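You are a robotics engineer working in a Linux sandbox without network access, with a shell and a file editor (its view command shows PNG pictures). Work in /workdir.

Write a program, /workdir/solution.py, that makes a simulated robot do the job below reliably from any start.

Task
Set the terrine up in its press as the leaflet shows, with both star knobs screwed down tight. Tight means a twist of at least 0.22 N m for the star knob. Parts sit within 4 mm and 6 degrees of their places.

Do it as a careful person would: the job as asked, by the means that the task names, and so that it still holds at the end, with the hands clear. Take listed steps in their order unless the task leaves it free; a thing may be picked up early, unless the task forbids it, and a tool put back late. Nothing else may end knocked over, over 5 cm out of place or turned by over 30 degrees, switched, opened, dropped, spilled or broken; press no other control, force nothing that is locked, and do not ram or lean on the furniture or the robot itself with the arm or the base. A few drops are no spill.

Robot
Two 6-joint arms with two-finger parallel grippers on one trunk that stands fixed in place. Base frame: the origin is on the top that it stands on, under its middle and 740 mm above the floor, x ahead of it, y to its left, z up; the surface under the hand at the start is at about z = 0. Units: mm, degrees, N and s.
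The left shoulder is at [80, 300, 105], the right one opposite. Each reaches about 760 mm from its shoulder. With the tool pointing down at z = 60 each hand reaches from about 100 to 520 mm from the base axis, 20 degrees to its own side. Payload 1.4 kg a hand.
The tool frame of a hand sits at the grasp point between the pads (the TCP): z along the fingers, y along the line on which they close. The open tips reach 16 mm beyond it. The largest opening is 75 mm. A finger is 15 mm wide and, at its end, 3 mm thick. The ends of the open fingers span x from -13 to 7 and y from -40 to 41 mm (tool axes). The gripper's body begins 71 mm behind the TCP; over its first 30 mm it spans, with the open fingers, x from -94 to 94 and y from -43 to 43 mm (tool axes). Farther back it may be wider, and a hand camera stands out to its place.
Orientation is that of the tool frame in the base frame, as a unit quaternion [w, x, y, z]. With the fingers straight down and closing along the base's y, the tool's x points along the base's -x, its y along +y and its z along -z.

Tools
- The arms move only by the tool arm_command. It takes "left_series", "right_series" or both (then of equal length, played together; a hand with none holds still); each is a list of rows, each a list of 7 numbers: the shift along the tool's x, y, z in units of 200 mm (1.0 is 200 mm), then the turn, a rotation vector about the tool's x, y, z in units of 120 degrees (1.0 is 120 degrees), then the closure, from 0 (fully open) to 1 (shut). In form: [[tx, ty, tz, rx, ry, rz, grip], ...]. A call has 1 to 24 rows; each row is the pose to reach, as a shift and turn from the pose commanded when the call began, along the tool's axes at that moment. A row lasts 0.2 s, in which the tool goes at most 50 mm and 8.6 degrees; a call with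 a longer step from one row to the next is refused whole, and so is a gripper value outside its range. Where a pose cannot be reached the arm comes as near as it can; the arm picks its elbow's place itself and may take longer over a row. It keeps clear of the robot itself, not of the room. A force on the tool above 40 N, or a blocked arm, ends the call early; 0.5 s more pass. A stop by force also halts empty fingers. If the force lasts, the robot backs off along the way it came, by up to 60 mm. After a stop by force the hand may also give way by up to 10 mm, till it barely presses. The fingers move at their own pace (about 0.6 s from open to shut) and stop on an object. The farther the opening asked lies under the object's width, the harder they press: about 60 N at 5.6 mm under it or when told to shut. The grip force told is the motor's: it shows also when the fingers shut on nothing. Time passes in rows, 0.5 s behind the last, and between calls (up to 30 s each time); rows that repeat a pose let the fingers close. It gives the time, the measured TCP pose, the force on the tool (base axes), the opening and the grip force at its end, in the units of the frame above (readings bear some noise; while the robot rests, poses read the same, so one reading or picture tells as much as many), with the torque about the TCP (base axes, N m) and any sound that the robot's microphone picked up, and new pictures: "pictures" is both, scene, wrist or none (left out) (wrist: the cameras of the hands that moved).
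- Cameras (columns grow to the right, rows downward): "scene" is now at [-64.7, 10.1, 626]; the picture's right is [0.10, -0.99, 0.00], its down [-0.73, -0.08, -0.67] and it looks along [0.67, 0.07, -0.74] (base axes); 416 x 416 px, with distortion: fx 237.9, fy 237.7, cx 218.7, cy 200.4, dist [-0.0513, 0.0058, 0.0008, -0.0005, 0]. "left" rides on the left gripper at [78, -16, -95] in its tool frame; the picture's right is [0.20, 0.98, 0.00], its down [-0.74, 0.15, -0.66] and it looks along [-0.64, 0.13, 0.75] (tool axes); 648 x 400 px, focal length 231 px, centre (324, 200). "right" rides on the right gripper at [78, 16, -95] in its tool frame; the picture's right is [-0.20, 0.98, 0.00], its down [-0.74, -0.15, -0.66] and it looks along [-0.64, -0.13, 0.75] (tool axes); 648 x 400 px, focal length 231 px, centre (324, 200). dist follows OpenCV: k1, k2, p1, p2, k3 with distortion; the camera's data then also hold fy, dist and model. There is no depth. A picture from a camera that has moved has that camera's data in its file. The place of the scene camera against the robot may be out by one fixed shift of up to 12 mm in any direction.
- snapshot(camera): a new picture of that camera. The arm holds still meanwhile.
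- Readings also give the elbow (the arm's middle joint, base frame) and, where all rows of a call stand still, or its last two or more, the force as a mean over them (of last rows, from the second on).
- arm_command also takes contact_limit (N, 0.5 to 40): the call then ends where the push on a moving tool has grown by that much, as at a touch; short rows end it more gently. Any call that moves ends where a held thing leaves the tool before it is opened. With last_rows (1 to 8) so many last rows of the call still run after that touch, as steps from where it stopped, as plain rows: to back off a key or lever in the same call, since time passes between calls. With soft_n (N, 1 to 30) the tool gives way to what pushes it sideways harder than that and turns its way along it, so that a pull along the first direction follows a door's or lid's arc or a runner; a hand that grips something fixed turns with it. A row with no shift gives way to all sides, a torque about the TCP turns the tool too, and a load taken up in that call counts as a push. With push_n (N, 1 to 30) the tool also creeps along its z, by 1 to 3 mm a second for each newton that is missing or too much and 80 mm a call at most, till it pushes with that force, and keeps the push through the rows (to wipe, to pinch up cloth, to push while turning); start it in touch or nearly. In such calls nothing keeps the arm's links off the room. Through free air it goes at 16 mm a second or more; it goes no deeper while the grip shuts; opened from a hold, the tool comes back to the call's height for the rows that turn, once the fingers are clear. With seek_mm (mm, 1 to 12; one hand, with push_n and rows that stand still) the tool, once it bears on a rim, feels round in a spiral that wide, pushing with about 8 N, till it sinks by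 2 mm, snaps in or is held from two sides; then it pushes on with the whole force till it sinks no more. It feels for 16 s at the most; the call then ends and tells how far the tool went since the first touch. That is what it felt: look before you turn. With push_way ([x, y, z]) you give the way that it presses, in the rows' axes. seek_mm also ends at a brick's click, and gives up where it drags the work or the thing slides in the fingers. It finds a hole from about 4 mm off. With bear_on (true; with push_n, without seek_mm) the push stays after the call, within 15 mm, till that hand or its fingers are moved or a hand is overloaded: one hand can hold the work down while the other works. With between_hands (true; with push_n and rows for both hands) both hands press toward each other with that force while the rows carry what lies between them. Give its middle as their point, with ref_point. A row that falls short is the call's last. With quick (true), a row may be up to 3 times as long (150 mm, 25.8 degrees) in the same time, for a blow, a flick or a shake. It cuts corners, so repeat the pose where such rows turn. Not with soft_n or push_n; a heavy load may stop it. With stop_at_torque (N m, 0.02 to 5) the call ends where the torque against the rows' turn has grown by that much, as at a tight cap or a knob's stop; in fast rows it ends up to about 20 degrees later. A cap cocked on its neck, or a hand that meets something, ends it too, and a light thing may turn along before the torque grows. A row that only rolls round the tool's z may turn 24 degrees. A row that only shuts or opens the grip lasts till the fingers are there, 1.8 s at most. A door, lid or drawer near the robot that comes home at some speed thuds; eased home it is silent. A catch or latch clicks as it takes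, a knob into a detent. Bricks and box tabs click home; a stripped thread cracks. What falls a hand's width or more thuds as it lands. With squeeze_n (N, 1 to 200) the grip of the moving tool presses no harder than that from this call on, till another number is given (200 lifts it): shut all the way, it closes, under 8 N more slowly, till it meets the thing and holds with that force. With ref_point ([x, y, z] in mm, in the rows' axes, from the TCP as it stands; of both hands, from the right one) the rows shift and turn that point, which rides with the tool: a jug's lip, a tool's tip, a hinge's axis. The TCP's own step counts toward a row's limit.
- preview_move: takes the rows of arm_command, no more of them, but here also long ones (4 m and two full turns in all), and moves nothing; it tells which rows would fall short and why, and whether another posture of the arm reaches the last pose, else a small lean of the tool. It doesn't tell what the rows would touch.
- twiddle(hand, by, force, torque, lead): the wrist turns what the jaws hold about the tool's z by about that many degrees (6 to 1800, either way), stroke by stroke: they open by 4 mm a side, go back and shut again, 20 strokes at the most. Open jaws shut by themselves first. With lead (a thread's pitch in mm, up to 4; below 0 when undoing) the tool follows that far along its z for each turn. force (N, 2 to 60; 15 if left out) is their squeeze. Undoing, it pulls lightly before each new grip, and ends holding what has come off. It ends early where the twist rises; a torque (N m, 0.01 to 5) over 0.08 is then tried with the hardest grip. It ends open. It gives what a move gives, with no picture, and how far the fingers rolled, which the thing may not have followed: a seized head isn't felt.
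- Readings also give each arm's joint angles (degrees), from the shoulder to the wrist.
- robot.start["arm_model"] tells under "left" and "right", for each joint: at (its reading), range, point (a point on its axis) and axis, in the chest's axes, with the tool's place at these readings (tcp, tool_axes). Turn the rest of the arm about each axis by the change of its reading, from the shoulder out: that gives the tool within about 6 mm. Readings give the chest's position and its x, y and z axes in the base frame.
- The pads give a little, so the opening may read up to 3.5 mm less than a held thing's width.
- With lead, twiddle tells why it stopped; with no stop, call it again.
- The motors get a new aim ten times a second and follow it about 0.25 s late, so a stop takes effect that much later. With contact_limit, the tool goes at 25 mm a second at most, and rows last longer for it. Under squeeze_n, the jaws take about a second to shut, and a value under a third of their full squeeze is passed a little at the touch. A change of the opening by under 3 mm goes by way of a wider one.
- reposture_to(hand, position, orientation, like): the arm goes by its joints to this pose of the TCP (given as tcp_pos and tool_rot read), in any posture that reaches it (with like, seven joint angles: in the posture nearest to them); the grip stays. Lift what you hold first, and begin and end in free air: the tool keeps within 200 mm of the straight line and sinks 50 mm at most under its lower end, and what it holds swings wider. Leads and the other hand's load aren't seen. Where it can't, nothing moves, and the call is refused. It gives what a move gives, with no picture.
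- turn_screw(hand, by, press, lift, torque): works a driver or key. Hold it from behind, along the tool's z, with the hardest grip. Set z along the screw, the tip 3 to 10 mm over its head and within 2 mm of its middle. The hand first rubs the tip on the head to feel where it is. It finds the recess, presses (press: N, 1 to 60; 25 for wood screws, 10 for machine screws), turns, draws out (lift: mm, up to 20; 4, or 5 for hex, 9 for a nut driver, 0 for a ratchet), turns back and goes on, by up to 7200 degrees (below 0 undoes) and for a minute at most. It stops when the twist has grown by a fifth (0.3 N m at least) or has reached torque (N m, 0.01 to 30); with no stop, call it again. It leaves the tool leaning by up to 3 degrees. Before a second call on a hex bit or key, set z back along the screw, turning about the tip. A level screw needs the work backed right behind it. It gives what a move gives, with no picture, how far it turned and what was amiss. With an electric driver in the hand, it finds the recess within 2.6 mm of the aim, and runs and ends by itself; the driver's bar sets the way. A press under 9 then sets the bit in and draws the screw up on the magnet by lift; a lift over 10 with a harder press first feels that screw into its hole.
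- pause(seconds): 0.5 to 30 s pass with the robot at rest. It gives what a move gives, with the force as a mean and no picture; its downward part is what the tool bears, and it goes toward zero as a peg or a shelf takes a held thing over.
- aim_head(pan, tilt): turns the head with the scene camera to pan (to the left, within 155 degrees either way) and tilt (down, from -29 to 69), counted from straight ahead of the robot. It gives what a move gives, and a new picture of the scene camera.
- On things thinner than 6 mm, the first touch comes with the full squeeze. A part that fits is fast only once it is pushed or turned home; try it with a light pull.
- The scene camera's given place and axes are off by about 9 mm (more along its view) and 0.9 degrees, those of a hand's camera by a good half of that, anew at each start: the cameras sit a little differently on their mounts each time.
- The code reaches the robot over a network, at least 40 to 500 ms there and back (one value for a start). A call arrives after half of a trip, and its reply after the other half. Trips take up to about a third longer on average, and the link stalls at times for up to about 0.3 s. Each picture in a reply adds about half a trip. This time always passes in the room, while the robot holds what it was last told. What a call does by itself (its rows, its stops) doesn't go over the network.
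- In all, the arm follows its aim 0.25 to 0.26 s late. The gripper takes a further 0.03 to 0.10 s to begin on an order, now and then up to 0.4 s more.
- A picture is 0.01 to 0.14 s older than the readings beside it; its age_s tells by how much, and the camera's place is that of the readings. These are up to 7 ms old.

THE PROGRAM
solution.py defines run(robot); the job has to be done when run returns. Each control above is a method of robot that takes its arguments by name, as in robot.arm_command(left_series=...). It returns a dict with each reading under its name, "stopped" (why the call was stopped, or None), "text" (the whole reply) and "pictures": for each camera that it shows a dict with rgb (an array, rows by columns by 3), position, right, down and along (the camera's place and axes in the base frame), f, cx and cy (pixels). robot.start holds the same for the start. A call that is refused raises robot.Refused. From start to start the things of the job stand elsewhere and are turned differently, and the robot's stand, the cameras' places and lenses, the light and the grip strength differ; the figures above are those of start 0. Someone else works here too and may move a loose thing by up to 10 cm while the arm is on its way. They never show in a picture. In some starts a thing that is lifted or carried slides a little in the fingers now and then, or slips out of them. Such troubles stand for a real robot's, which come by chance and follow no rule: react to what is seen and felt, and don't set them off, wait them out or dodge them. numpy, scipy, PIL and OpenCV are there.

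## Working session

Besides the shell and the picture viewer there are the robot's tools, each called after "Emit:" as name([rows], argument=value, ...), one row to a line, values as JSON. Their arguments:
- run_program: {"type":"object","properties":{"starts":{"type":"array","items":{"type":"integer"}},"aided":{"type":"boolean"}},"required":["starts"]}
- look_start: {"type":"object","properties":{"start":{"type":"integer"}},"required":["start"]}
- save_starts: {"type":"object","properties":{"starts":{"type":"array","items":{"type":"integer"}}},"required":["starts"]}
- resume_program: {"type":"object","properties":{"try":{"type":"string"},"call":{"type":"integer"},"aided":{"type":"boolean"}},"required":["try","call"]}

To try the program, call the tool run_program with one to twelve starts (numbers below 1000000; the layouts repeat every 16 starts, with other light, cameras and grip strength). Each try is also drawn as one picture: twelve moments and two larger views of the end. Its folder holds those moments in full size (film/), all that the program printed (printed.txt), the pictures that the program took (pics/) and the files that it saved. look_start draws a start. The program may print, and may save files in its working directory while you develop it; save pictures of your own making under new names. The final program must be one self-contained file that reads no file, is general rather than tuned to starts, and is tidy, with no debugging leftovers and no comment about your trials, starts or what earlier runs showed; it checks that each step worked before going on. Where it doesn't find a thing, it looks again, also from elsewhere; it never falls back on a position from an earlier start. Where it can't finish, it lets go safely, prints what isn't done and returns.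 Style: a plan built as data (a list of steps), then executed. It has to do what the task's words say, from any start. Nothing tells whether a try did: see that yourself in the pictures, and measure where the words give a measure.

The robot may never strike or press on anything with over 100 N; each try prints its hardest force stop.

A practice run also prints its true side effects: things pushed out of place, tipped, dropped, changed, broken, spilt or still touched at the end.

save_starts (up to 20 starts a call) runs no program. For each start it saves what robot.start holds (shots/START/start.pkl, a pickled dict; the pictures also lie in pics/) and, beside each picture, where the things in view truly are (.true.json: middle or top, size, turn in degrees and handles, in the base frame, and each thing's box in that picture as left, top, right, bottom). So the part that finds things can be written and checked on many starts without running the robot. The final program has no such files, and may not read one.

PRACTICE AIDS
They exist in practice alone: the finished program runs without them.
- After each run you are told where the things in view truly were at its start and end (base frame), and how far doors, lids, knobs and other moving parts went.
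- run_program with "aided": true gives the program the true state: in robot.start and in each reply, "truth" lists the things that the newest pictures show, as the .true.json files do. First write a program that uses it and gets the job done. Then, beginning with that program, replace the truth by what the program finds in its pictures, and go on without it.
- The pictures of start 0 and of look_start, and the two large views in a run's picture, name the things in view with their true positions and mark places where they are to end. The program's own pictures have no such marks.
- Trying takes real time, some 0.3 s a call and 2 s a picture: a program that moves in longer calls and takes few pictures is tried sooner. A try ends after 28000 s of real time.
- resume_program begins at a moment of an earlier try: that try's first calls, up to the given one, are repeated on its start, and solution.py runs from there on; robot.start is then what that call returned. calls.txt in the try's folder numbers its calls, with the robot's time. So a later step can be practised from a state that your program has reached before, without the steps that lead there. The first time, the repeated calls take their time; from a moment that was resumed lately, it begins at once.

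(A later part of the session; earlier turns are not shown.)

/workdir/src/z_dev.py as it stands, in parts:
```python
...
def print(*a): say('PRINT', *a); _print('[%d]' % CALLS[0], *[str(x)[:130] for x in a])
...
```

Emit:
run_program(starts=[16,17,19,20,21,22,23,24,26,27,29,31], aided=true)

```text
start 16: the program ran to its end; ended at 1133 s after 449 calls; force stops 0; side effects: none; picture: runs/015_start16/film.png
truly, at the start (base frame, mm): terrine press middle [380.0, 17.0, 67.0], turned -2.0 degrees; drip tray middle [287.0, 258.0, 10.0], turned 164.0 degrees; terrine mould middle [557.0, 241.0, 30.0], turned -169.0 degrees; pressing plate middle [565.0, -399.0, 18.0], turned 59.0 degrees; bridge bar middle [553.0, -83.0, 6.0], turned -92.0 degrees; pusher block middle [465.0, -233.0, 20.0], turned -140.0 degrees; pusher block middle [399.0, -230.0, 20.0], turned 143.0 degrees; star knob middle [405.0, -93.0, 12.0], turned -155.0 degrees; star knob middle [290.0, -199.0, 12.0], turned -136.0 degrees; tart shell middle [357.0, -487.0, 12.0], turned 124.0 degrees; salmon cone middle [463.0, -518.0, 49.0], turned 90.0 degrees; tart shell middle [277.0, -487.0, 12.0], turned 90.0 degrees; avocado cone middle [527.0, -518.0, 49.0], turned 90.0 degrees; pastry tray middle [317.0, -527.0, 6.0], turned -90.0 degrees; cone stand middle [495.0, -550.0, 15.0], turned -90.0 degrees; tart shell middle [357.0, -567.0, 12.0], turned 141.0 degrees
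truly, at the end (base frame, mm): terrine press middle [380.0, 19.0, 67.0], turned -2.0 degrees; drip tray middle [380.0, 18.0, 21.0], turned 178.0 degrees; terrine mould middle [379.0, 18.0, 45.0], turned 177.0 degrees; pressing plate middle [378.0, 18.0, 78.0], turned 178.0 degrees; bridge bar middle [380.0, 18.0, 116.0], turned 178.0 degrees; star knob middle [262.0, 24.0, 134.0], turned 125.0 degrees; star knob middle [498.0, 14.0, 134.0], turned -164.0 degrees
[175] place bar: the bar does not sit well
[191] place bar: the left arm stopped: stopped in row 8 (left hand): the held thing left the tool; the commanded pose is now the measure
[334] fasten knob: the knob is not where it was thought to be
[449] real 1833 cpu 23

start 17: the program ran to its end; ended at 504 s after 257 calls; force stops 0; side effects: tp block0 is still touched; picture: runs/015_start17/film.png
truly, at the start (base frame, mm): terrine press middle [459.0, -220.0, 67.0], turned -70.0 degrees; drip tray middle [173.0, -28.0, 10.0], turned -48.0 degrees; terrine mould middle [559.0, 82.0, 30.0], turned 171.0 degrees; pressing plate middle [571.0, -526.0, 18.0], turned -172.0 degrees; bridge bar middle [315.0, -229.0, 6.0], turned -86.0 degrees; pusher block middle [205.0, -267.0, 20.0], turned -112.0 degrees; pusher block middle [390.0, -556.0, 20.0], turned 131.0 degrees; star knob middle [368.0, -435.0, 12.0], turned 162.0 degrees; star knob middle [285.0, -566.0, 12.0], turned -60.0 degrees; tart shell middle [277.0, -687.0, 12.0], turned 90.0 degrees; pump spout middle [405.0, 452.0, 36.0], turned -90.0 degrees; pastry tray middle [317.0, -727.0, 6.0], turned -90.0 degrees; tart shell middle [277.0, -767.0, 12.0], turned 107.0 degrees; tart shell middle [357.0, -687.0, 12.0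], turned 124.0 degrees; drying block middle [405.0, 530.0, 10.0], turned -90.0 degrees; salmon cone middle [463.0, -718.0, 49.0], turned 90.0 degrees
truly, at the end (base frame, mm): terrine press middle [459.0, -220.0, 67.0], turned -70.0 degrees; drip tray middle [459.0, -218.0, 21.0], turned -69.0 degrees; terrine mould middle [460.0, -216.0, 45.0], turned -69.0 degrees; pressing plate middle [461.0, -214.0, 78.0], turned 111.0 degrees; bridge bar middle [315.0, -229.0, 6.0], turned -86.0 degrees; pusher block middle [-163.0, -514.0, 176.0], turned 120.0 degrees; pusher block middle [443.0, -169.0, 90.0], turned 156.0 degrees; star knob middle [368.0, -435.0, 12.0], turned 162.0 degrees; star knob middle [285.0, -566.0, 12.0], turned -60.0 degrees
[240] place block: the block does not go in
[242] place block: there is no room to put the block down
[244] place block: there is no room to put the block down
[246] place block: there is no room to put the block down
[248] place block: there is no room to put the block down
[250] place block: there is no room to put the block down
[252] place block: there is no room to put the block down
[254] place block: there is no room to put the block down
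[254] not done Step(action='place', kind='block', base='plate', follow=0.7, x=48.0, height=70, entry=7.5)
[257] real 826 cpu 17

start 19: the program ran to its end; ended at 1024 s after 405 calls; force stops 0; side effects: none; picture: runs/015_start19/film.png
truly, at the start (base frame, mm): terrine press middle [490.0, 87.0, 67.0], turned 92.0 degrees; drip tray middle [277.0, 238.0, 10.0], turned 16.0 degrees; terrine mould middle [570.0, 393.0, 30.0], turned 38.0 degrees; pressing plate middle [534.0, -308.0, 18.0], turned -35.0 degrees; bridge bar middle [342.0, 8.0, 6.0], turned 88.0 degrees; pusher block middle [353.0, -265.0, 20.0], turned -168.0 degrees; pusher block middle [265.0, 5.0, 20.0], turned 16.0 degrees; star knob middle [218.0, -110.0, 12.0], turned 35.0 degrees; star knob middle [270.0, -205.0, 12.0], turned 23.0 degrees; tart shell middle [357.0, -387.0, 12.0], turned 124.0 degrees; salmon cone middle [463.0, -418.0, 49.0], turned 90.0 degrees; tart shell middle [277.0, -387.0, 12.0], turned 90.0 degrees; pastry tray middle [317.0, -427.0, 6.0], turned -90.0 degrees; salmon cone middle [463.0, -482.0, 49.0], turned 90.0 degrees; tart shell middle [357.0, -467.0, 12.0], turned 141.0 degrees; cone stand middle [495.0, -450.0, 15.0], turned -90.0 degrees
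truly, at the end (base frame, mm): terrine press middle [490.0, 87.0, 67.0], turned 92.0 degrees; drip tray middle [489.0, 87.0, 21.0], turned -88.0 degrees; terrine mould middle [489.0, 88.0, 45.0], turned -88.0 degrees; pressing plate middle [489.0, 87.0, 78.0], turned -88.0 degrees; bridge bar middle [490.0, 87.0, 116.0], turned 92.0 degrees; pusher block middle [488.0, 135.0, 90.0], turned -103.0 degrees; pusher block middle [491.0, 40.0, 90.0], turned 62.0 degrees; star knob middle [485.0, 205.0, 134.0], turned 103.0 degrees; star knob middle [494.0, -31.0, 134.0], turned 101.0 degrees
[405] real 1673 cpu 19

start 20: the program ran to its end; ended at 1236 s after 419 calls; force stops 0; side effects: none; picture: runs/015_start20/film.png
truly, at the start (base frame, mm): terrine press middle [393.0, -66.0, 67.0], turned -91.0 degrees; drip tray middle [380.0, 241.0, 10.0], turned 95.0 degrees; terrine mould middle [648.0, 221.0, 30.0], turned -77.0 degrees; pressing plate middle [562.0, -437.0, 18.0], turned 131.0 degrees; bridge bar middle [186.0, -124.0, 6.0], turned 49.0 degrees; pusher block middle [345.0, -372.0, 20.0], turned -35.0 degrees; pusher block middle [251.0, -301.0, 20.0], turned 34.0 degrees; star knob middle [375.0, -271.0, 12.0], turned -27.0 degrees; star knob middle [468.0, -321.0, 12.0], turned -49.0 degrees; tart shell middle [357.0, -537.0, 12.0], turned 124.0 degrees; salmon cone middle [463.0, -568.0, 49.0], turned 90.0 degrees; tart shell middle [277.0, -537.0, 12.0], turned 90.0 degrees; avocado cone middle [527.0, -568.0, 49.0], turned 90.0 degrees; pastry tray middle [317.0, -577.0, 6.0], turned -90.0 degrees; pump spout middle [405.0, 602.0, 36.0], turned -90.0 degrees; cone stand middle [495.0, -600.0, 15.0], turned -90.0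 degrees
truly, at the end (base frame, mm): terrine press middle [393.0, -66.0, 67.0], turned -91.0 degrees; drip tray middle [394.0, -67.0, 21.0], turned 89.0 degrees; terrine mould middle [393.0, -66.0, 45.0], turned -91.0 degrees; pressing plate middle [394.0, -65.0, 78.0], turned -91.0 degrees; bridge bar middle [392.0, -67.0, 116.0], turned 89.0 degrees; pusher block middle [393.0, -18.0, 90.0], turned 75.0 degrees; pusher block middle [392.0, -114.0, 90.0], turned 104.0 degrees; star knob middle [391.0, -184.0, 134.0], turned 19.0 degrees; star knob middle [395.0, 52.0, 134.0], turned -26.0 degrees
[81] place mould: the mould is not where it was thought to be
[419] real 1898 cpu 22

start 21: the program ran to its end; ended at 2005 s after 932 calls; force stops 0; side effects: tp tray is still touched; picture: runs/015_start21/film.png
truly, at the start (base frame, mm): terrine press middle [297.0, -34.0, 67.0], turned -171.0 degrees; drip tray middle [472.0, 339.0, 10.0], turned -90.0 degrees; terrine mould middle [600.0, 422.0, 30.0], turned 68.0 degrees; pressing plate middle [599.0, -249.0, 18.0], turned -55.0 degrees; bridge bar middle [211.0, 220.0, 6.0], turned 84.0 degrees; pusher block middle [408.0, 97.0, 20.0], turned -130.0 degrees; pusher block middle [456.0, 81.0, 20.0], turned -79.0 degrees; star knob middle [507.0, 157.0, 12.0], turned 29.0 degrees; star knob middle [351.0, -176.0, 12.0], turned -3.0 degrees; salmon cone middle [463.0, -368.0, 49.0], turned 90.0 degrees; tart shell middle [357.0, -337.0, 12.0], turned 124.0 degrees; avocado cone middle [527.0, -368.0, 49.0], turned 90.0 degrees; salmon cone middle [463.0, -432.0, 49.0], turned 90.0 degrees; pastry tray middle [317.0, -377.0, 6.0], turned -90.0 degrees; tart shell middle [277.0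, -337.0, 12.0], turned 90.0 degrees; tart shell middle [357.0, -417.0, 12.0], turned 141.0 degrees
truly, at the end (base frame, mm): terrine press middle [298.0, -31.0, 67.0], turned -170.0 degrees; drip tray middle [-201.0, 483.0, 160.0], turned 140.0 degrees; terrine mould middle [600.0, 422.0, 30.0], turned 68.0 degrees; pressing plate middle [599.0, -249.0, 18.0], turned -55.0 degrees; bridge bar middle [211.0, 220.0, 6.0], turned 84.0 degrees; pusher block middle [408.0, 97.0, 20.0], turned -130.0 degrees; pusher block middle [456.0, 81.0, 20.0], turned -79.0 degrees; star knob middle [507.0, 157.0, 12.0], turned 29.0 degrees; star knob middle [351.0, -176.0, 12.0], turned -3.0 degrees
[137] place tray: the tray does not go in
[251] place tray: the tray does not go in
[366] place tray: the tray does not go in
[479] place tray: the tray does not go in
[599] place tray: the tray does not go in
[712] place tray: the tray does not go in
[808] place tray: the left arm stopped: out of reach
[929] place tray: the tray does not go in
[929] not done Step(action='place', kind='tray', base='press', follow=0, x=0, height=11, entry=8)
[932] real 3572 cpu 39

start 22: the program ran to its end; ended at 183 s after 82 calls; force stops 0; side effects: cb stand was pushed out of place; picture: runs/015_start22/film.png
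truly, at the start (base frame, mm): terrine press middle [352.0, 148.0, 67.0], turned -106.0 degrees; drip tray middle [195.0, 441.0, 10.0], turned 96.0 degrees; terrine mould middle [577.0, 431.0, 30.0], turned -157.0 degrees; pressing plate middle [463.0, -209.0, 18.0], turned 125.0 degrees; bridge bar middle [205.0, 126.0, 6.0], turned -95.0 degrees; pusher block middle [77.0, -23.0, 20.0], turned -50.0 degrees; pusher block middle [367.0, -55.0, 20.0], turned 45.0 degrees; star knob middle [116.0, 113.0, 12.0], turned 179.0 degrees; star knob middle [343.0, -186.0, 12.0], turned 11.0 degrees; salmon cone middle [413.0, -368.0, 49.0], turned 90.0 degrees; avocado cone middle [477.0, -368.0, 49.0], turned 90.0 degrees; tart shell middle [307.0, -337.0, 12.0], turned 124.0 degrees; salmon cone middle [413.0, -432.0, 49.0], turned 90.0 degrees; cone stand middle [445.0, -400.0, 15.0], turned -90.0 degrees; avocado cone middle [477.0, -432.0, 49.0], turned 90.0 degrees; tart shell middle [307.0, -417.0, 12.0], turned 141.0 degrees
truly, at the end (base frame, mm): terrine press middle [352.0, 148.0, 67.0], turned -106.0 degrees; drip tray middle [350.0, 147.0, 21.0], turned -106.0 degrees; terrine mould middle [512.0, 72.0, 52.0], turned 78.0 degrees; bridge bar middle [205.0, 126.0, 6.0], turned -95.0 degrees; pusher block middle [77.0, -23.0, 20.0], turned -50.0 degrees; pusher block middle [361.0, -55.0, 20.0], turned 44.0 degrees; star knob middle [116.0, 113.0, 12.0], turned 179.0 degrees; star knob middle [333.0, -188.0, 12.0], turned 13.0 degrees; tart shell middle [221.0, -420.0, 12.0], turned 109.0 degrees; tart shell middle [218.0, -341.0, 12.0], turned 92.0 degrees
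[61] place mould: the left arm stopped: stopped in row 8 (left hand): the arm was blocked; the commanded pose is now the measured one
[75] place mould: the mould is not where it was thought to be
[76] place mould: the left arm stopped: out of reach
[82] lying {'name': 'terrine mould', 'centre': [512.0, 72.0, 52.0], 'size': [160.0, 56.0, 60.0], 'yaw': 78.0, 'tilt': 33, 'foot_top_z': [0.0,
[82] real 282 cpu 7

start 23: the program crashed; ended at 296 s after 172 calls; force stops 0; side effects: tp bridge is still touched; picture: runs/015_start23/film.png
truly, at the start (base frame, mm): terrine press middle [458.0, 21.0, 67.0], turned 90.0 degrees; drip tray middle [305.0, 319.0, 10.0], turned 152.0 degrees; terrine mould middle [494.0, 326.0, 30.0], turned -64.0 degrees; pressing plate middle [449.0, -224.0, 18.0], turned -76.0 degrees; bridge bar middle [264.0, 11.0, 6.0], turned 90.0 degrees; pusher block middle [345.0, 3.0, 20.0], turned -41.0 degrees; pusher block middle [290.0, -263.0, 20.0], turned 35.0 degrees; star knob middle [345.0, 82.0, 12.0], turned -4.0 degrees; star knob middle [184.0, -98.0, 12.0], turned -113.0 degrees; tart shell middle [357.0, -387.0, 12.0], turned 124.0 degrees; salmon cone middle [463.0, -418.0, 49.0], turned 90.0 degrees; tart shell middle [277.0, -387.0, 12.0], turned 90.0 degrees; pastry tray middle [317.0, -427.0, 6.0], turned -90.0 degrees; salmon cone middle [463.0, -482.0, 49.0], turned 90.0 degrees; tart shell middle [357.0, -467.0, 12.0], turned 141.0 degrees; cone stand middle [495.0, -450.0, 15.0], turned -90.0 degrees
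truly, at the end (base frame, mm): terrine press middle [458.0, 21.0, 67.0], turned 90.0 degrees; drip tray middle [459.0, 20.0, 21.0], turned 90.0 degrees; terrine mould middle [458.0, 20.0, 45.0], turned -90.0 degrees; pressing plate middle [456.0, 20.0, 78.0], turned -90.0 degrees; bridge bar middle [458.0, 22.0, 168.0], turned 90.0 degrees; pusher block middle [455.0, -28.0, 90.0], turned -45.0 degrees; pusher block middle [456.0, 68.0, 90.0], turned 0.0 degrees; star knob middle [345.0, 82.0, 12.0], turned -4.0 degrees; star knob middle [184.0, -98.0, 12.0], turned -113.0 degrees; terrine press leaflet middle [680.0, 32.0, 133.0], turned -91.0 degrees
[171] place bar: the press is not where it was thought to be
[172] real 404 cpu 14
Traceback (most recent call last):
  File "solution.py", line 1545, in run
    NOW['job'] = job = Job(Spy(robot)); job.run()
                                        ~~~~~~~^^
  File "solution.py", line 1463, in run
    if not self.attempt(step):
           ~~~~~~~~~~~~^^^^^^
  File "solution.py", line 1450, in attempt
    self.recover()
    ~~~~~~~~~~~~^^
  File "solution.py", line 1435, in recover
    arm.glide(shift(z=25) @ arm.place(), 6)
    ~~~~~~~~~^^^^^^^^^^^^^^^^^^^^^^^^^^^^^^
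  File "solution.py", line 786, in glide
    self.trace(self.place() @ twist(np.outer(np.arange(1, count + 1) / count, way)), pace * 2, steady)
    ~~~~~~~~~~^^^^^^^^^^^^^^^^^^^^^^^^^^^^^^^^^^^^^^^^^^^^^^^^^^^^^^^^^^^^^^^^^^^^^^^^^^^^^^^^^^^^^^^^
  File "solution.py", line 780, in trace
    self.follow(path, pace, steady, **options)
    ~~~~~~~~~~~^^^^^^^^^^^^^^^^^^^^^^^^^^^^^^^
  File "solution.py", line 773, in follow
    self.command(aims[1:-1] + easing, **options)
    ~~~~~~~~~~~~^^^^^^^^^^^^^^^^^^^^^^^^^^^^^^^^
  File "solution.py", line 1501, in cmd
    if d and s.load is d.thing and 'travel' not in who: say('      mv', '.'.join(who), untwist(d.offset()), 'F', f, 'w', s.width)
                                                                                               ~~~~~~~~^^
  File "solution.py", line 1138, in offset
    return inv(self.goal()) @ self.thing.place() @ inv(self.way)
               ~~~~~~~~~^^
  File "solution.py", line 1342, in <lambda>
    descent = Descent(self, arm, lambda: self.seat(step), step.entry)
                                         ~~~~~~~~~^^^^^^
  File "solution.py", line 1314, in seat
    x, y, yaw = step.follow * np.r_[base[:2, 3], (yaw_of(base) + 90) % 180 - 90]
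                                    ~~~~^^^^^^^
TypeError: 'NoneType' object is not subscriptable

start 24: the program ran to its end; ended at 1038 s after 401 calls; force stops 0; side effects: none; picture: runs/015_start24/film.png
truly, at the start (base frame, mm): terrine press middle [403.0, 102.0, 67.0], turned 163.0 degrees; drip tray middle [264.0, 340.0, 10.0], turned 165.0 degrees; terrine mould middle [579.0, 355.0, 30.0], turned 167.0 degrees; pressing plate middle [465.0, -287.0, 18.0], turned -95.0 degrees; bridge bar middle [203.0, -53.0, 6.0], turned -95.0 degrees; pusher block middle [380.0, -125.0, 20.0], turned 6.0 degrees; pusher block middle [382.0, -226.0, 20.0], turned 88.0 degrees; star knob middle [173.0, -238.0, 12.0], turned 75.0 degrees; star knob middle [597.0, -257.0, 12.0], turned 16.0 degrees; tart shell middle [357.0, -387.0, 12.0], turned 124.0 degrees; salmon cone middle [463.0, -418.0, 49.0], turned 90.0 degrees; tart shell middle [277.0, -387.0, 12.0], turned 90.0 degrees; pastry tray middle [317.0, -427.0, 6.0], turned -90.0 degrees; salmon cone middle [463.0, -482.0, 49.0], turned 90.0 degrees; tart shell middle [357.0, -467.0, 12.0], turned 141.0 degrees; cone stand middle [495.0, -450.0, 15.0], turned -90.0 degrees
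truly, at the end (base frame, mm): terrine press middle [404.0, 103.0, 67.0], turned 163.0 degrees; drip tray middle [403.0, 102.0, 21.0], turned 163.0 degrees; terrine mould middle [403.0, 104.0, 45.0], turned 163.0 degrees; pressing plate middle [402.0, 103.0, 78.0], turned -16.0 degrees; bridge bar middle [403.0, 103.0, 116.0], turned -16.0 degrees; pusher block middle [447.0, 90.0, 90.0], turned 29.0 degrees; pusher block middle [355.0, 116.0, 90.0], turned 149.0 degrees; star knob middle [517.0, 69.0, 134.0], turned 157.0 degrees; star knob middle [291.0, 137.0, 134.0], turned 61.0 degrees
[401] real 1650 cpu 18

start 26: the program ran to its end; ended at 1075 s after 417 calls; force stops 0; side effects: none; picture: runs/015_start26/film.png
truly, at the start (base frame, mm): terrine press middle [295.0, -148.0, 67.0], turned -162.0 degrees; drip tray middle [384.0, 273.0, 10.0], turned -101.0 degrees; terrine mould middle [504.0, 262.0, 30.0], turned -99.0 degrees; pressing plate middle [510.0, -348.0, 18.0], turned -84.0 degrees; bridge bar middle [258.0, 196.0, 6.0], turned -91.0 degrees; pusher block middle [499.0, -124.0, 20.0], turned 0.0 degrees; pusher block middle [350.0, -300.0, 20.0], turned 78.0 degrees; star knob middle [296.0, -328.0, 12.0], turned 100.0 degrees; star knob middle [433.0, 60.0, 12.0], turned 167.0 degrees; tart shell middle [357.0, -487.0, 12.0], turned 124.0 degrees; salmon cone middle [463.0, -518.0, 49.0], turned 90.0 degrees; tart shell middle [277.0, -487.0, 12.0], turned 90.0 degrees; avocado cone middle [527.0, -518.0, 49.0], turned 90.0 degrees; pastry tray middle [317.0, -527.0, 6.0], turned -90.0 degrees; cone stand middle [495.0, -550.0, 15.0], turned -90.0 degrees; tart shell middle [357.0, -567.0, 12.0], turned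 141.0 degrees
truly, at the end (base frame, mm): terrine press middle [295.0, -148.0, 67.0], turned -162.0 degrees; drip tray middle [294.0, -148.0, 21.0], turned 18.0 degrees; terrine mould middle [295.0, -147.0, 45.0], turned 18.0 degrees; pressing plate middle [296.0, -147.0, 78.0], turned 18.0 degrees; bridge bar middle [294.0, -149.0, 116.0], turned -162.0 degrees; pusher block middle [250.0, -163.0, 90.0], turned -42.0 degrees; pusher block middle [341.0, -132.0, 90.0], turned 109.0 degrees; star knob middle [407.0, -112.0, 134.0], turned 100.0 degrees; star knob middle [183.0, -185.0, 134.0], turned -170.0 degrees
[417] real 1744 cpu 20

start 27: the program ran to its end; ended at 1097 s after 366 calls; force stops 0; side effects: none; picture: runs/015_start27/film.png
truly, at the start (base frame, mm): terrine press middle [322.0, -58.0, 67.0], turned -90.0 degrees; drip tray middle [326.0, 310.0, 10.0], turned -73.0 degrees; terrine mould middle [557.0, 285.0, 30.0], turned -93.0 degrees; pressing plate middle [442.0, -367.0, 18.0], turned -78.0 degrees; bridge bar middle [162.0, 43.0, 6.0], turned 92.0 degrees; pusher block middle [339.0, -258.0, 20.0], turned -24.0 degrees; pusher block middle [459.0, -76.0, 20.0], turned 101.0 degrees; star knob middle [465.0, -134.0, 12.0], turned 119.0 degrees; star knob middle [357.0, -359.0, 12.0], turned -98.0 degrees; salmon cone middle [413.0, -518.0, 49.0], turned 90.0 degrees; tart shell middle [307.0, -487.0, 12.0], turned 124.0 degrees; avocado cone middle [477.0, -518.0, 49.0], turned 90.0 degrees; cone stand middle [445.0, -550.0, 15.0], turned -90.0 degrees; pastry tray middle [267.0, -527.0, 6.0], turned -90.0 degrees; salmon cone middle [413.0, -582.0, 49.0], turned 90.0 degrees; avocado cone middle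 [477.0, -582.0, 49.0], turned 90.0 degrees
truly, at the end (base frame, mm): terrine press middle [321.0, -58.0, 67.0], turned -90.0 degrees; drip tray middle [320.0, -58.0, 21.0], turned -90.0 degrees; terrine mould middle [320.0, -58.0, 45.0], turned -90.0 degrees; pressing plate middle [320.0, -58.0, 78.0], turned 90.0 degrees; bridge bar middle [321.0, -58.0, 116.0], turned 90.0 degrees; pusher block middle [319.0, -10.0, 90.0], turned 16.0 degrees; pusher block middle [320.0, -106.0, 90.0], turned 76.0 degrees; star knob middle [322.0, -176.0, 134.0], turned 101.0 degrees; star knob middle [320.0, 60.0, 134.0], turned 16.0 degrees; tart shell middle [227.0, -487.0, 12.0], turned 90.0 degrees; tart shell middle [227.0, -567.0, 12.0], turned 107.0 degrees
[366] real 1712 cpu 19

start 29: the program ran to its end; ended at 378 s after 193 calls; force stops 0; side effects: none; picture: runs/015_start29/film.png
truly, at the start (base frame, mm): terrine press middle [383.0, -185.0, 67.0], turned -99.0 degrees; drip tray middle [210.0, 97.0, 10.0], turned 139.0 degrees; terrine mould middle [563.0, 175.0, 30.0], turned -87.0 degrees; pressing plate middle [468.0, -436.0, 18.0], turned 173.0 degrees; bridge bar middle [254.0, -149.0, 6.0], turned -88.0 degrees; pusher block middle [502.0, -331.0, 20.0], turned -109.0 degrees; pusher block middle [491.0, -165.0, 20.0], turned 14.0 degrees; star knob middle [157.0, -109.0, 12.0], turned -172.0 degrees; star knob middle [278.0, -438.0, 12.0], turned 72.0 degrees; pump spout middle [405.0, 552.0, 36.0], turned -90.0 degrees; terrine press leaflet middle [680.0, -147.0, 133.0], turned -91.0 degrees; tart shell middle [357.0, -587.0, 12.0], turned 124.0 degrees; tart shell middle [277.0, -587.0, 12.0], turned 90.0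 degrees; salmon cone middle [463.0, -618.0, 49.0], turned 90.0 degrees; drying block middle [405.0, 630.0, 10.0], turned -90.0 degrees; avocado cone middle [527.0, -618.0, 49.0], turned 90.0 degrees
truly, at the end (base frame, mm): terrine press middle [383.0, -185.0, 67.0], turned -99.0 degrees; drip tray middle [382.0, -185.0, 21.0], turned 81.0 degrees; terrine mould middle [384.0, -184.0, 45.0], turned 82.0 degrees; pressing plate middle [382.0, -184.0, 78.0], turned -99.0 degrees; bridge bar middle [253.0, -169.0, 6.0], turned -88.0 degrees; pusher block middle [389.0, -137.0, 90.0], turned -39.0 degrees; pusher block middle [374.0, -231.0, 90.0], turned -38.0 degrees; star knob middle [157.0, -109.0, 12.0], turned -172.0 degrees; star knob middle [278.0, -438.0, 12.0], turned 72.0 degrees
[186] place bar: the right arm stopped: stopped in row 10 (right hand): the held thing left the tool; the commanded pose is now the meas
[193] lying {'name': 'bridge bar', 'centre': [253.0, -169.0, 6.0], 'size': [266.0, 28.0, 12.0], 'yaw': -88.0, 'tilt': 180, 'foot_top_z': [0.0,
[193] real 507 cpu 15

start 31: the program ran to its end; ended at 985 s after 388 calls; force stops 0; side effects: none; picture: runs/015_start31/film.png
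truly, at the start (base frame, mm): terrine press middle [390.0, -157.0, 67.0], turned -89.0 degrees; drip tray middle [406.0, 124.0, 10.0], turned -86.0 degrees; terrine mould middle [556.0, 178.0, 30.0], turned -75.0 degrees; pressing plate middle [518.0, -260.0, 18.0], turned 76.0 degrees; bridge bar middle [184.0, 27.0, 6.0], turned -60.0 degrees; pusher block middle [405.0, -408.0, 20.0], turned -39.0 degrees; pusher block middle [256.0, -246.0, 20.0], turned -133.0 degrees; star knob middle [227.0, -149.0, 12.0], turned 33.0 degrees; pump spout middle [405.0, 552.0, 36.0], turned -90.0 degrees; terrine press leaflet middle [683.0, -168.0, 133.0], turned -89.0 degrees; tart shell middle [357.0, -587.0, 12.0], turned 124.0 degrees; tart shell middle [277.0, -587.0, 12.0], turned 90.0 degrees; salmon cone middle [463.0, -618.0, 49.0], turned 90.0 degrees; drying block middle [405.0, 630.0, 10.0], turned -90.0 degrees; avocado cone middle [527.0, -618.0, 49.0], turned 90.0 degrees; pastry tray middle [317.0, -627.0, 6.0], turned -90.0 degrees
truly, at the end (base frame, mm): terrine press middle [390.0, -157.0, 67.0], turned -89.0 degrees; drip tray middle [389.0, -156.0, 21.0], turned -89.0 degrees; terrine mould middle [390.0, -157.0, 45.0], turned 91.0 degrees; pressing plate middle [389.0, -158.0, 78.0], turned 91.0 degrees; bridge bar middle [390.0, -157.0, 116.0], turned -89.0 degrees; pusher block middle [388.0, -110.0, 90.0], turned 31.0 degrees; pusher block middle [389.0, -207.0, 90.0], turned -89.0 degrees; star knob middle [388.0, -39.0, 134.0], turned 11.0 degrees; star knob middle [391.0, -275.0, 134.0], turned 121.0 degrees
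[388] real 1642 cpu 22
```

```bash
cd /workdir/runs; echo == 21; sed -n 1,62p 015_start21/say.txt | grep -v FOUND | cut -c1-175
```

```text
== 21
[10]    obs right fingers* OK s0.86 l761 [-7.3  8.9 12.9 -0.6 -0.2 -0.6] at [ 331.7 -130.3  138.6]
[11]    obs right press OK s0.97 l419 [ -6.1 -11.3   2.   -1.2   1.4  -1.2] at [295.7 -33.5  66.8] err [-1.3  0.5 -0.2] yaw -0.7 tilt 0
[13]    obs right press OK s0.83 l1069 [ 0.3  0.9  4.6 -0.1  0.8 -0.5] wide s0.83 at [294.  -34.4  66.8] err [-3.  -0.4 -0.2] yaw -1.0 tilt 0
[15]    obs right press OK s0.75 l1295 [-1.3 -0.4 -0.1 -0.4  0.1  0.3] wide s0.75 at [294.3 -34.7  66.8] err [-2.7 -0.7 -0.2] yaw -0.9 tilt 0
[18]    obs right press OK s0.90 l826 [-1.2  0.7  0.2  0.   0.1 -0.2] at [294.4 -34.6  66.8] err [-2.6 -0.6 -0.2] yaw -0.9 tilt 0
[18] CHOOSE tray 18.63 ('left', (0, -41.25, 5.5, 0), array([ 0., -6.,  0.])) 0.1s
[24]    obs left fingers* OK s0.93 l746 [-9.8  6.7  8.  -0.2 -1.1 -0.3] at [263.   59.  208.5]
[25]    obs left press OK s0.71 l759 [-8.3  9.8 -5.   0.1  0.6 -0.8] wide s0.71 at [295.5 -35.7  66.8] err [-1.5 -1.7 -0.2] yaw -1.2 tilt 0
[27]    obs left press OK s0.75 l1072 [-0.1  6.8  4.1  0.3  0.5 -0.1] wide s0.77 at [294.4 -36.3  66.8] err [-2.6 -2.3 -0.2] yaw -0.7 tilt 0
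[29]    obs left press OK s0.74 l732 [ -5.6 -11.6   3.8  -1.1   0.8   0.4] wide s0.86 [ -9.9 -11.6   2.8  -0.3   0.2   0.2] at [300.7 -27.7  66.9] err [ 3.7  6.3 -0.1] yaw -0.
[31]    obs left press OK s0.70 l890 [ 2.4  6.6  1.   0.2 -0.  -0.1] wide s0.71 at [298.6 -30.4  66.9] err [ 1.6  3.6 -0.1] yaw -0.1 tilt 0
[33]    obs left tray OK s0.85 l1044 [ 4.  -4.8  3.1  0.4  0.5  0.7] wide s0.85 at [468.6 336.   10. ] err [-3.4 -3.   0. ] yaw 0.5 tilt 0
[35]    obs left tray OK s0.79 l1360 [ 1.3  1.7  0.6  0.1  0.2 -0.2] wide s0.79 at [469.1 335.7  10. ] err [-2.9 -3.3  0. ] yaw 0.4 tilt 0
[42]    obs left tray* OK s0.51 l1307 [-0.4  1.1  3.6  1.7 -0.3 -0.3] wide s0.76 [-6.8 -0.   5.4 -0.1 -0.2 -0.1] at [475.6 334.4  34.4] err [-2.4 -3.6  0.4] yaw 0.1 tilt 1
[45]    obs left press OK s0.90 l264 [ 0.  -3.7  0.7 -0.4 -0.3  0.2] at [300.2 -29.1  66.9] err [ 3.2  4.9 -0.1] yaw -0.1 tilt 0
[45]    obs left tray* OK s0.81 l1283 [ 0.2 -0.4  1.  -0.7  0.  -0. ] wide s0.81 at [305.8 -28.3  36.2] err [0.8 4.7 0.2] yaw 0.4 tilt 0
[46]       mv insert.settle.glide [ 1.7 -0.7 18.3  0.   0.  -0.1] F [1.9, -2.9, 1.8] w 2.2
[47]       mv insert.settle.glide [ 0.4 -1.1 18.1 -0.  -0.   0.2] F [0.2, -1.1, 2.5] w 2.2
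[48]    obs left press OK s0.90 l273 [-0.5 -1.3 -0.1 -0.1 -0.1  0.2] at [300.2 -28.7  66.9] err [ 3.2  5.3 -0.1] yaw -0.0 tilt 0
[48]    obs left tray* OK s0.81 l1286 [-0.  -0.2  0.4 -0.1 -0.1  0. ] wide s0.81 at [307.4 -27.1  31.6] err [2.4 5.9 0.6] yaw -0.1 tilt 1
[49]       mv insert.settle.glide [ 2.   0.2 19.   0.2  0.1 -0.2] F [3.0, -3.8, 1.7] w 2.2
[50]       mv insert.settle.glide [ 1.  -0.1 17.1  0.3  0.2  0. ] F [-0.2, -0.2, 4.4] w 2.2
[51]       mv insert.settle.glide [ 0.9 -0.5 13.5  0.2  0.1 -0. ] F [0.6, -2.0, 5.4] w 2.6
[52]       mv insert.settle.glide [ 1.  -1.  13.9 -0.3 -0.2  0. ] F [-4.5, 3.9, 1.5] w 2.2
[53]       mv insert.settle.glide [ 0.6 -0.9 13.7 -0.2 -0.1 -0. ] F [-0.4, -2.1, 4.5] w 2.2
[54]       mv insert.sinks.glide [ 0.9 -0.9 13.3  0.3  0.1  0. ] F [3.1, -4.4, 7.7] w 2.2
[56]       mv insert.sinks.wiggle [ 0.8 -0.6 13.9  0.6  0.1  0.5] F [-3.1, 2.5, 2.0] w 2.2
[57]       mv place.insert.glide [ 0.9 -1.2 15.   0.4 -0.   0.5] F [-0.6, 1.6, -0.9] w 2.2
[57]    ASIDE [-0.8  1.   0.   0.   0.   0.2]
[58]       mv insert.settle.glide [ 0.6  0.4 14.9 -0.1 -0.  -0.1] F [-2.4, 3.4, -0.9] w 2.2
[59]       mv insert.settle.glide [-0.6 -0.4 15.3 -0.3 -0.1  0.3] F [-3.7, 4.7, -2.2] w 2.2
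[60]    obs left press OK s0.89 l282 [-0.4 -2.6  0.5 -0.3 -0.2  0.3] at [300.2 -28.2  66.9] err [ 3.2  5.8 -0.1] yaw 0.1 tilt 0
[60]    obs left tray* OK s0.80 l1248 [ 0.7 -0.2  0.2 -0.1 -2.7  0. ] wide s0.80 at [309.  -28.3  28. ] err [2.  5.7 1. ] yaw 0.0 tilt 3
[61]       mv insert.settle.glide [-0.2  2.1 17.2  0.3  0.7  0.5] F [-3.3, 4.2, -1.3] w 2.2
[62]       mv insert.settle.glide [-0.7  2.3 16.8  0.5  0.5  0.3] F [-1.9, 1.0, 3.7] w 2.2
[63]       mv insert.settle.glide [-1.   2.  16.4  0.6  0.3  0.1] F [-2.1, 0.1, 5.3] w 2.6
[64]       mv insert.settle.glide [-0.8  1.6 14.4  0.1  0.   0. ] F [-1.0, -1.0, 6.8] w 2.2
[65]       mv insert.settle.glide [-0.9  1.2 13.5  0.1 -0.   0.1] F [0.5, -4.7, 9.1] w 2.2
[66]       mv insert.sinks.glide [-0.6  1.4 13.7  0.6  0.3  0.1] F [3.8, -5.5, 8.5] w 2.2
[68]       mv insert.sinks.wiggle [-0.7  0.4 14.   0.6  0.4  0.5] F [-4.3, 4.8, 2.2] w 2.2
[69]       mv place.insert.glide [ 0.4 -0.4 15.2  0.2  0.2  0.5] F [-6.4, 8.2, -2.0] w 2.2
[69]    ASIDE [-1.3 -0.2  0.   0.   0.   0.2]
[70]       mv insert.settle.glide [-0.6 -1.1 15.4  0.  -0.1  0.2] F [-2.9, 2.7, -0.3] w 2.2
[71]    obs left press OK s0.90 l271 [-0.1 -2.2  0.2 -0.3 -0.2  0.2] at [300.2 -27.9  66.9] err [ 3.2  6.1 -0.1] yaw 0.2 tilt 0
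[71]    obs left tray* OK s0.80 l1226 [ 0.6 -0.1  0.1 -0.1 -2.3  0.1] wide s0.80 at [308.6 -26.4  28.1] err [1.6 5.6 1.1] yaw 0.2 tilt 3
[72]       mv insert.settle.glide [-0.6  1.  17.3  0.   1.1  0.2] F [-1.3, -1.2, 1.2] w 2.2
[73]       mv insert.settle.glide [-0.9  0.6 17.6  0.3  0.4  0.1] F [-3.2, 1.1, 3.8] w 2.2
[74]       mv insert.settle.glide [-1.1  0.6 17.2  0.4  0.4 -0. ] F [-0.7, -2.3, 7.1] w 2.2
[75]       mv insert.settle.glide [-1.   1.  16.3  0.5  0.3  0.2] F [-0.4, -4.0, 8.4] w 2.2
[76]       mv insert.settle.glide [-0.8  0.8 15.2  0.4  0.3  0.2] F [-1.1, -2.9, 9.2] w 2.2
[77]       mv insert.sinks.glide [-0.8  0.7 14.2  1.   0.6  0.1] F [2.1, -3.0, 8.0] w 2.6
[79]       mv insert.sinks.wiggle [-0.9  0.5 14.6  0.8  0.5  0.6] F [-3.2, 3.0, 2.5] w 2.2
[80]       mv place.insert.glide [-0.8  0.3 15.6  0.8  0.4  0.6] F [-2.2, 2.5, -0.1] w 2.2
```

```bash
cd /workdir/runs; grep -h -E "SEAT" 015_*/say.txt | cut -c1-100 | sort -k3,3 | awk '{$1="";$2="";print}' | cut -c1-26 | paste - - - - - - ; grep -c ASIDE 015_*/say.txt | tr '\n' ' '; grep -h REPLY 015_*/say.txt | cut -c1-260 | sed 's/^[^R]*//' | sort | uniq -c | sort -rn | head -20
```

```text
  bar [0.2 0.4 0.3] [ 0.2 	  bar [2. 5.6 1.1] [ -1.9 	  bar [ 0.5 -0.5 0.3] [ 0.	  bar [0.8 1.8 0.9] [ 0.5 	  bar [0.7 3.6 1.7] [ 0.6 	  bar [ 2.3 -0.6 0.2] [ -2
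  bar [0.6 0.3 0.3] [ -0.3	  bar [ 0.6 -0. 0.2] [ -0.	  block [ 0.9 -1.1 0.4] [-	  block [ 1.6 -0.3 0.5] [-	  block [ 1.2 -1. 0.9] [-4	  block [ 1.5 -0.3 0.2] [-
  block [ 0.5 -1.3 0.8] [-	  block [2. 0.2 0.4] [-48.	  block [ 0.5 -0.8 0.6] [4	  block [ 1.1 -0.1 0.5] [4	  block [ 0.7 -0.6 0.6] [-	  block [ 1.7 -0.5 0.3] [-
  block [ 0.8 -1.1 0.6] [4	  block [ 1.5 -0.7 0.3] [4	  block [ 1.7 -0.5 0.6] [-	  block [ 0.7 -0.8 0.5] [4	  block [ 0.8 -0.2 0.6] [-	  block [ 1.9 -1.2 0.4] [4
  block [0.6 0.1 0.5] [47.	  block [1.3 0.3 0.9] [47.	  block [ 1.6 -0.3 0.7] [4	  mould [1.8 1. 0.6] [ 1.7	  mould [ 1.4 -0.3 0.3] [-	  mould [ 1. -0.1 0.4] [ 0
  mould [0.8 0.7 0.7] [ 0.	  mould [2.5 0.2 0.7] [-0.	  mould [1.6 1.4 0.4] [-0.	  mould [0.6 2.3 0.9] [ 0.	  mould [0.8 1.7 0.8] [ 0.	  mould [2.2 2.3 1.3] [ 1.
  mould [0.2 0.6 0.7] [-0.	  plate [ 1. -1.1 0.6] [-1	  plate [ 1.9 -0.6 1.5] [-	  plate [ 1.4 -0.7 0.8] [ 	  plate [ 1. -0.2 0.7] [-0	  plate [ 1.1 -0.5 0.6] [ 
  plate [ 2.5 -0.2 0.3] [ 	  plate [0.6 0. 0.4] [-0.6	  plate [ 1.7 -0.6 0.8] [-	  plate [1.9 0. 0.9] [-1.9	  plate [1.8 0. 1.5] [-1.1	  tray [ 1.1 -0.3 0.2] [-0
  tray [ 1.2 -0.3 0.4] [ 1	  tray [ 1.8 -0.2 0.3] [-0	  tray [2.4 0.3 0.4] [-1. 	  tray [1.6 0.5 0.2] [ 1.2	  tray [0.9 0.2 0.3] [ 0.4	  tray [1.5 1. 0.3] [ 0.4 
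  tray [2.4 1. 0.5] [ 2.2 	  tray [1.2 1.2 0.5] [-0.1	  tray [1.3 0.5 0.3] [-0.8	  tray [1.5 1.7 0.5] [ 1.4		
015_start16/say.txt:0 015_start17/say.txt:8 015_start19/say.txt:1 015_start20/say.txt:0 015_start21/say.txt:62 015_start22/say.txt:0 015_start23/say.txt:0 015_start24/say.txt:0 015_start26/say.txt:2 015_start27/say.txt:0 015_start29/say.txt:0 015_start31/say.txt:0      13 REPLY: None ['stops so far: 1']
      2 REPLY: None ['the left forearm leant on something, up to 7 N']
      1 REPLY: stopped in row 8 (left hand): the held thing left the tool; the commanded pose is now the measured one ['stopped in row 8 (left hand): the held thing left the tool; the commanded pose is now the measured one']
      1 REPLY: stopped in row 8 (left hand): the arm was blocked; the commanded pose is now the measured one ['stops so far: 1', 'stopped in row 8 (left hand): the arm was blocked; the commanded pose is now the measured one']
      1 REPLY: stopped in row 10 (right hand): the held thing left the tool; the commanded pose is now the measured one ['heard: thud', 'stopped in row 10 (right hand): the held thing left the tool; the commanded pose is now the measured one']
      1 REPLY: None ['the left forearm leant on something, up to 31 N']
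      1 REPLY: None ['left hand out of reach, approached as far as the arm can: row 6 (row 6: joint 4 at its end (1 is at the shoulder); short by 11.0 mm and 2.0 degrees)', 'stops so far: 1']
      1 REPLY: None ['left hand out of reach, approached as far as the arm can: row 1 (row 1: joint 6 at its end (1 is at the shoulder); short by 4.0 mm and 1.0 degrees)']
```

```bash
cd /workdir/runs; grep -n -E "REPLY|CHOOSE|RELAY|PRINT" 015_start21/say.txt 015_start22/say.txt | grep -v "stops so far: 1'\]$" | cut -d: -f3- | cut -c1-200; ls 015_start21/film; python3 - <<'E'
import cv2,glob,numpy as np
r='/workdir/runs/015_start21/'
fs=sorted(glob.glob(r+'film/*'))
a=cv2.imread(fs[1]);print(a.shape)
a=cv2.resize(a[100:340,60:330],None,fx=2.4,fy=2.4,interpolation=cv2.INTER_CUBIC)
b=cv2.imread(r+'pics/060_left.png')
o=np.zeros((576,648*2,3),np.uint8);o[:,:648]=a;o[:400,648:]=b
cv2.imwrite('/workdir/v/a.png',o)
E
```

```text
[18] CHOOSE tray 18.63 ('left', (0, -41.25, 5.5, 0), array([ 0., -6.,  0.])) 0.1s
[137] PRINT place tray: the tray does not go in
[148] CHOOSE tray 16.7 ('left', (0, -41.25, 5.5, 0), array([ 0., -6.,  0.])) 0.1s
[251] PRINT place tray: the tray does not go in
[262] CHOOSE tray 18.96 ('left', (0, 41.25, 5.5, 0), array([  -0.,   -0., -180.])) 0.1s
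[351]    REPLY: None ['the left forearm leant on something, up to 7 N']
[352]    REPLY: None ['the left forearm leant on something, up to 31 N']
[353]    REPLY: None ['the left forearm leant on something, up to 7 N']
[366] PRINT place tray: the tray does not go in
[376] CHOOSE tray 16.12 ('left', (0, -41.25, 5.5, 0), array([ -28.2,   -0. , -177.8])) 0.1s
[479] PRINT place tray: the tray does not go in
[490] CHOOSE tray 18.41 ('left', (0, -41.25, 5.5, 0), array([ -28.2,   -0. , -177.8])) 0.1s
[599] PRINT place tray: the tray does not go in
[610] CHOOSE tray 18.07 ('left', (0, -41.25, 5.5, 0), array([  -9.4,   -0. , -179.8])) 0.1s
[712] PRINT place tray: the tray does not go in
[723] CHOOSE tray 19.41 ('left', (0, -41.25, 5.5, 0), array([ 0., -6.,  0.])) 0.1s
[808]    REPLY: None ['left hand out of reach, approached as far as the arm can: row 1 (row 1: joint 6 at its end (1 is at the shoulder); short by 4.0 mm and 1.0 degrees)']
[808] PRINT place tray: the left arm stopped: out of reach
[820] CHOOSE tray 22.42 ('left', (0, -41.25, 5.5, 0), array([  0., -12.,   0.])) 0.1s
[929] PRINT place tray: the tray does not go in
[929] PRINT not done Step(action='place', kind='tray', base='press', follow=0, x=0, height=11, entry=8)
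[932] PRINT real 3572 cpu 39
[17] CHOOSE tray 14.24 ('left', (0, -41.25, 5.5, 0), array([ 0., -6.,  0.])) 0.1s
[40] CHOOSE mould 30.85 ('left', (-24, 0, 28, 0), array([ -28.2,   -0. , -177.8])) 0.1s
[61]    REPLY: stopped in row 8 (left hand): the arm was blocked; the commanded pose is now the measured one ['stops so far: 1', 'stopped in row 8 (left hand): the arm was blocked; the commanded pose 
[61] PRINT place mould: the left arm stopped: stopped in row 8 (left hand): the arm was blocked; the commanded pose is now the measured one
[73] CHOOSE mould 31.52 ('left', (-24, 0, 28, 0), array([ -28.2,   -0. , -177.8])) 0.1s
[75] PRINT place mould: the mould is not where it was thought to be
[76] PRINT place mould: the left arm stopped: out of reach
[82] PRINT lying {'name': 'terrine mould', 'centre': [512.0, 72.0, 52.0], 'size': [160.0, 56.0, 60.0], 'yaw': 78.0, 'tilt': 33, 'foot_top_z': [0.0, 105.0]}
[82] PRINT real 282 cpu 7
00_0s.png
01_40s.png
02_96s.png
03_186s.png
04_291s.png
05_452s.png
06_663s.png
07_825s.png
08_1018s.png
09_1320s.png
10_1627s.png
11_2005s.png
(400, 640, 3)
```

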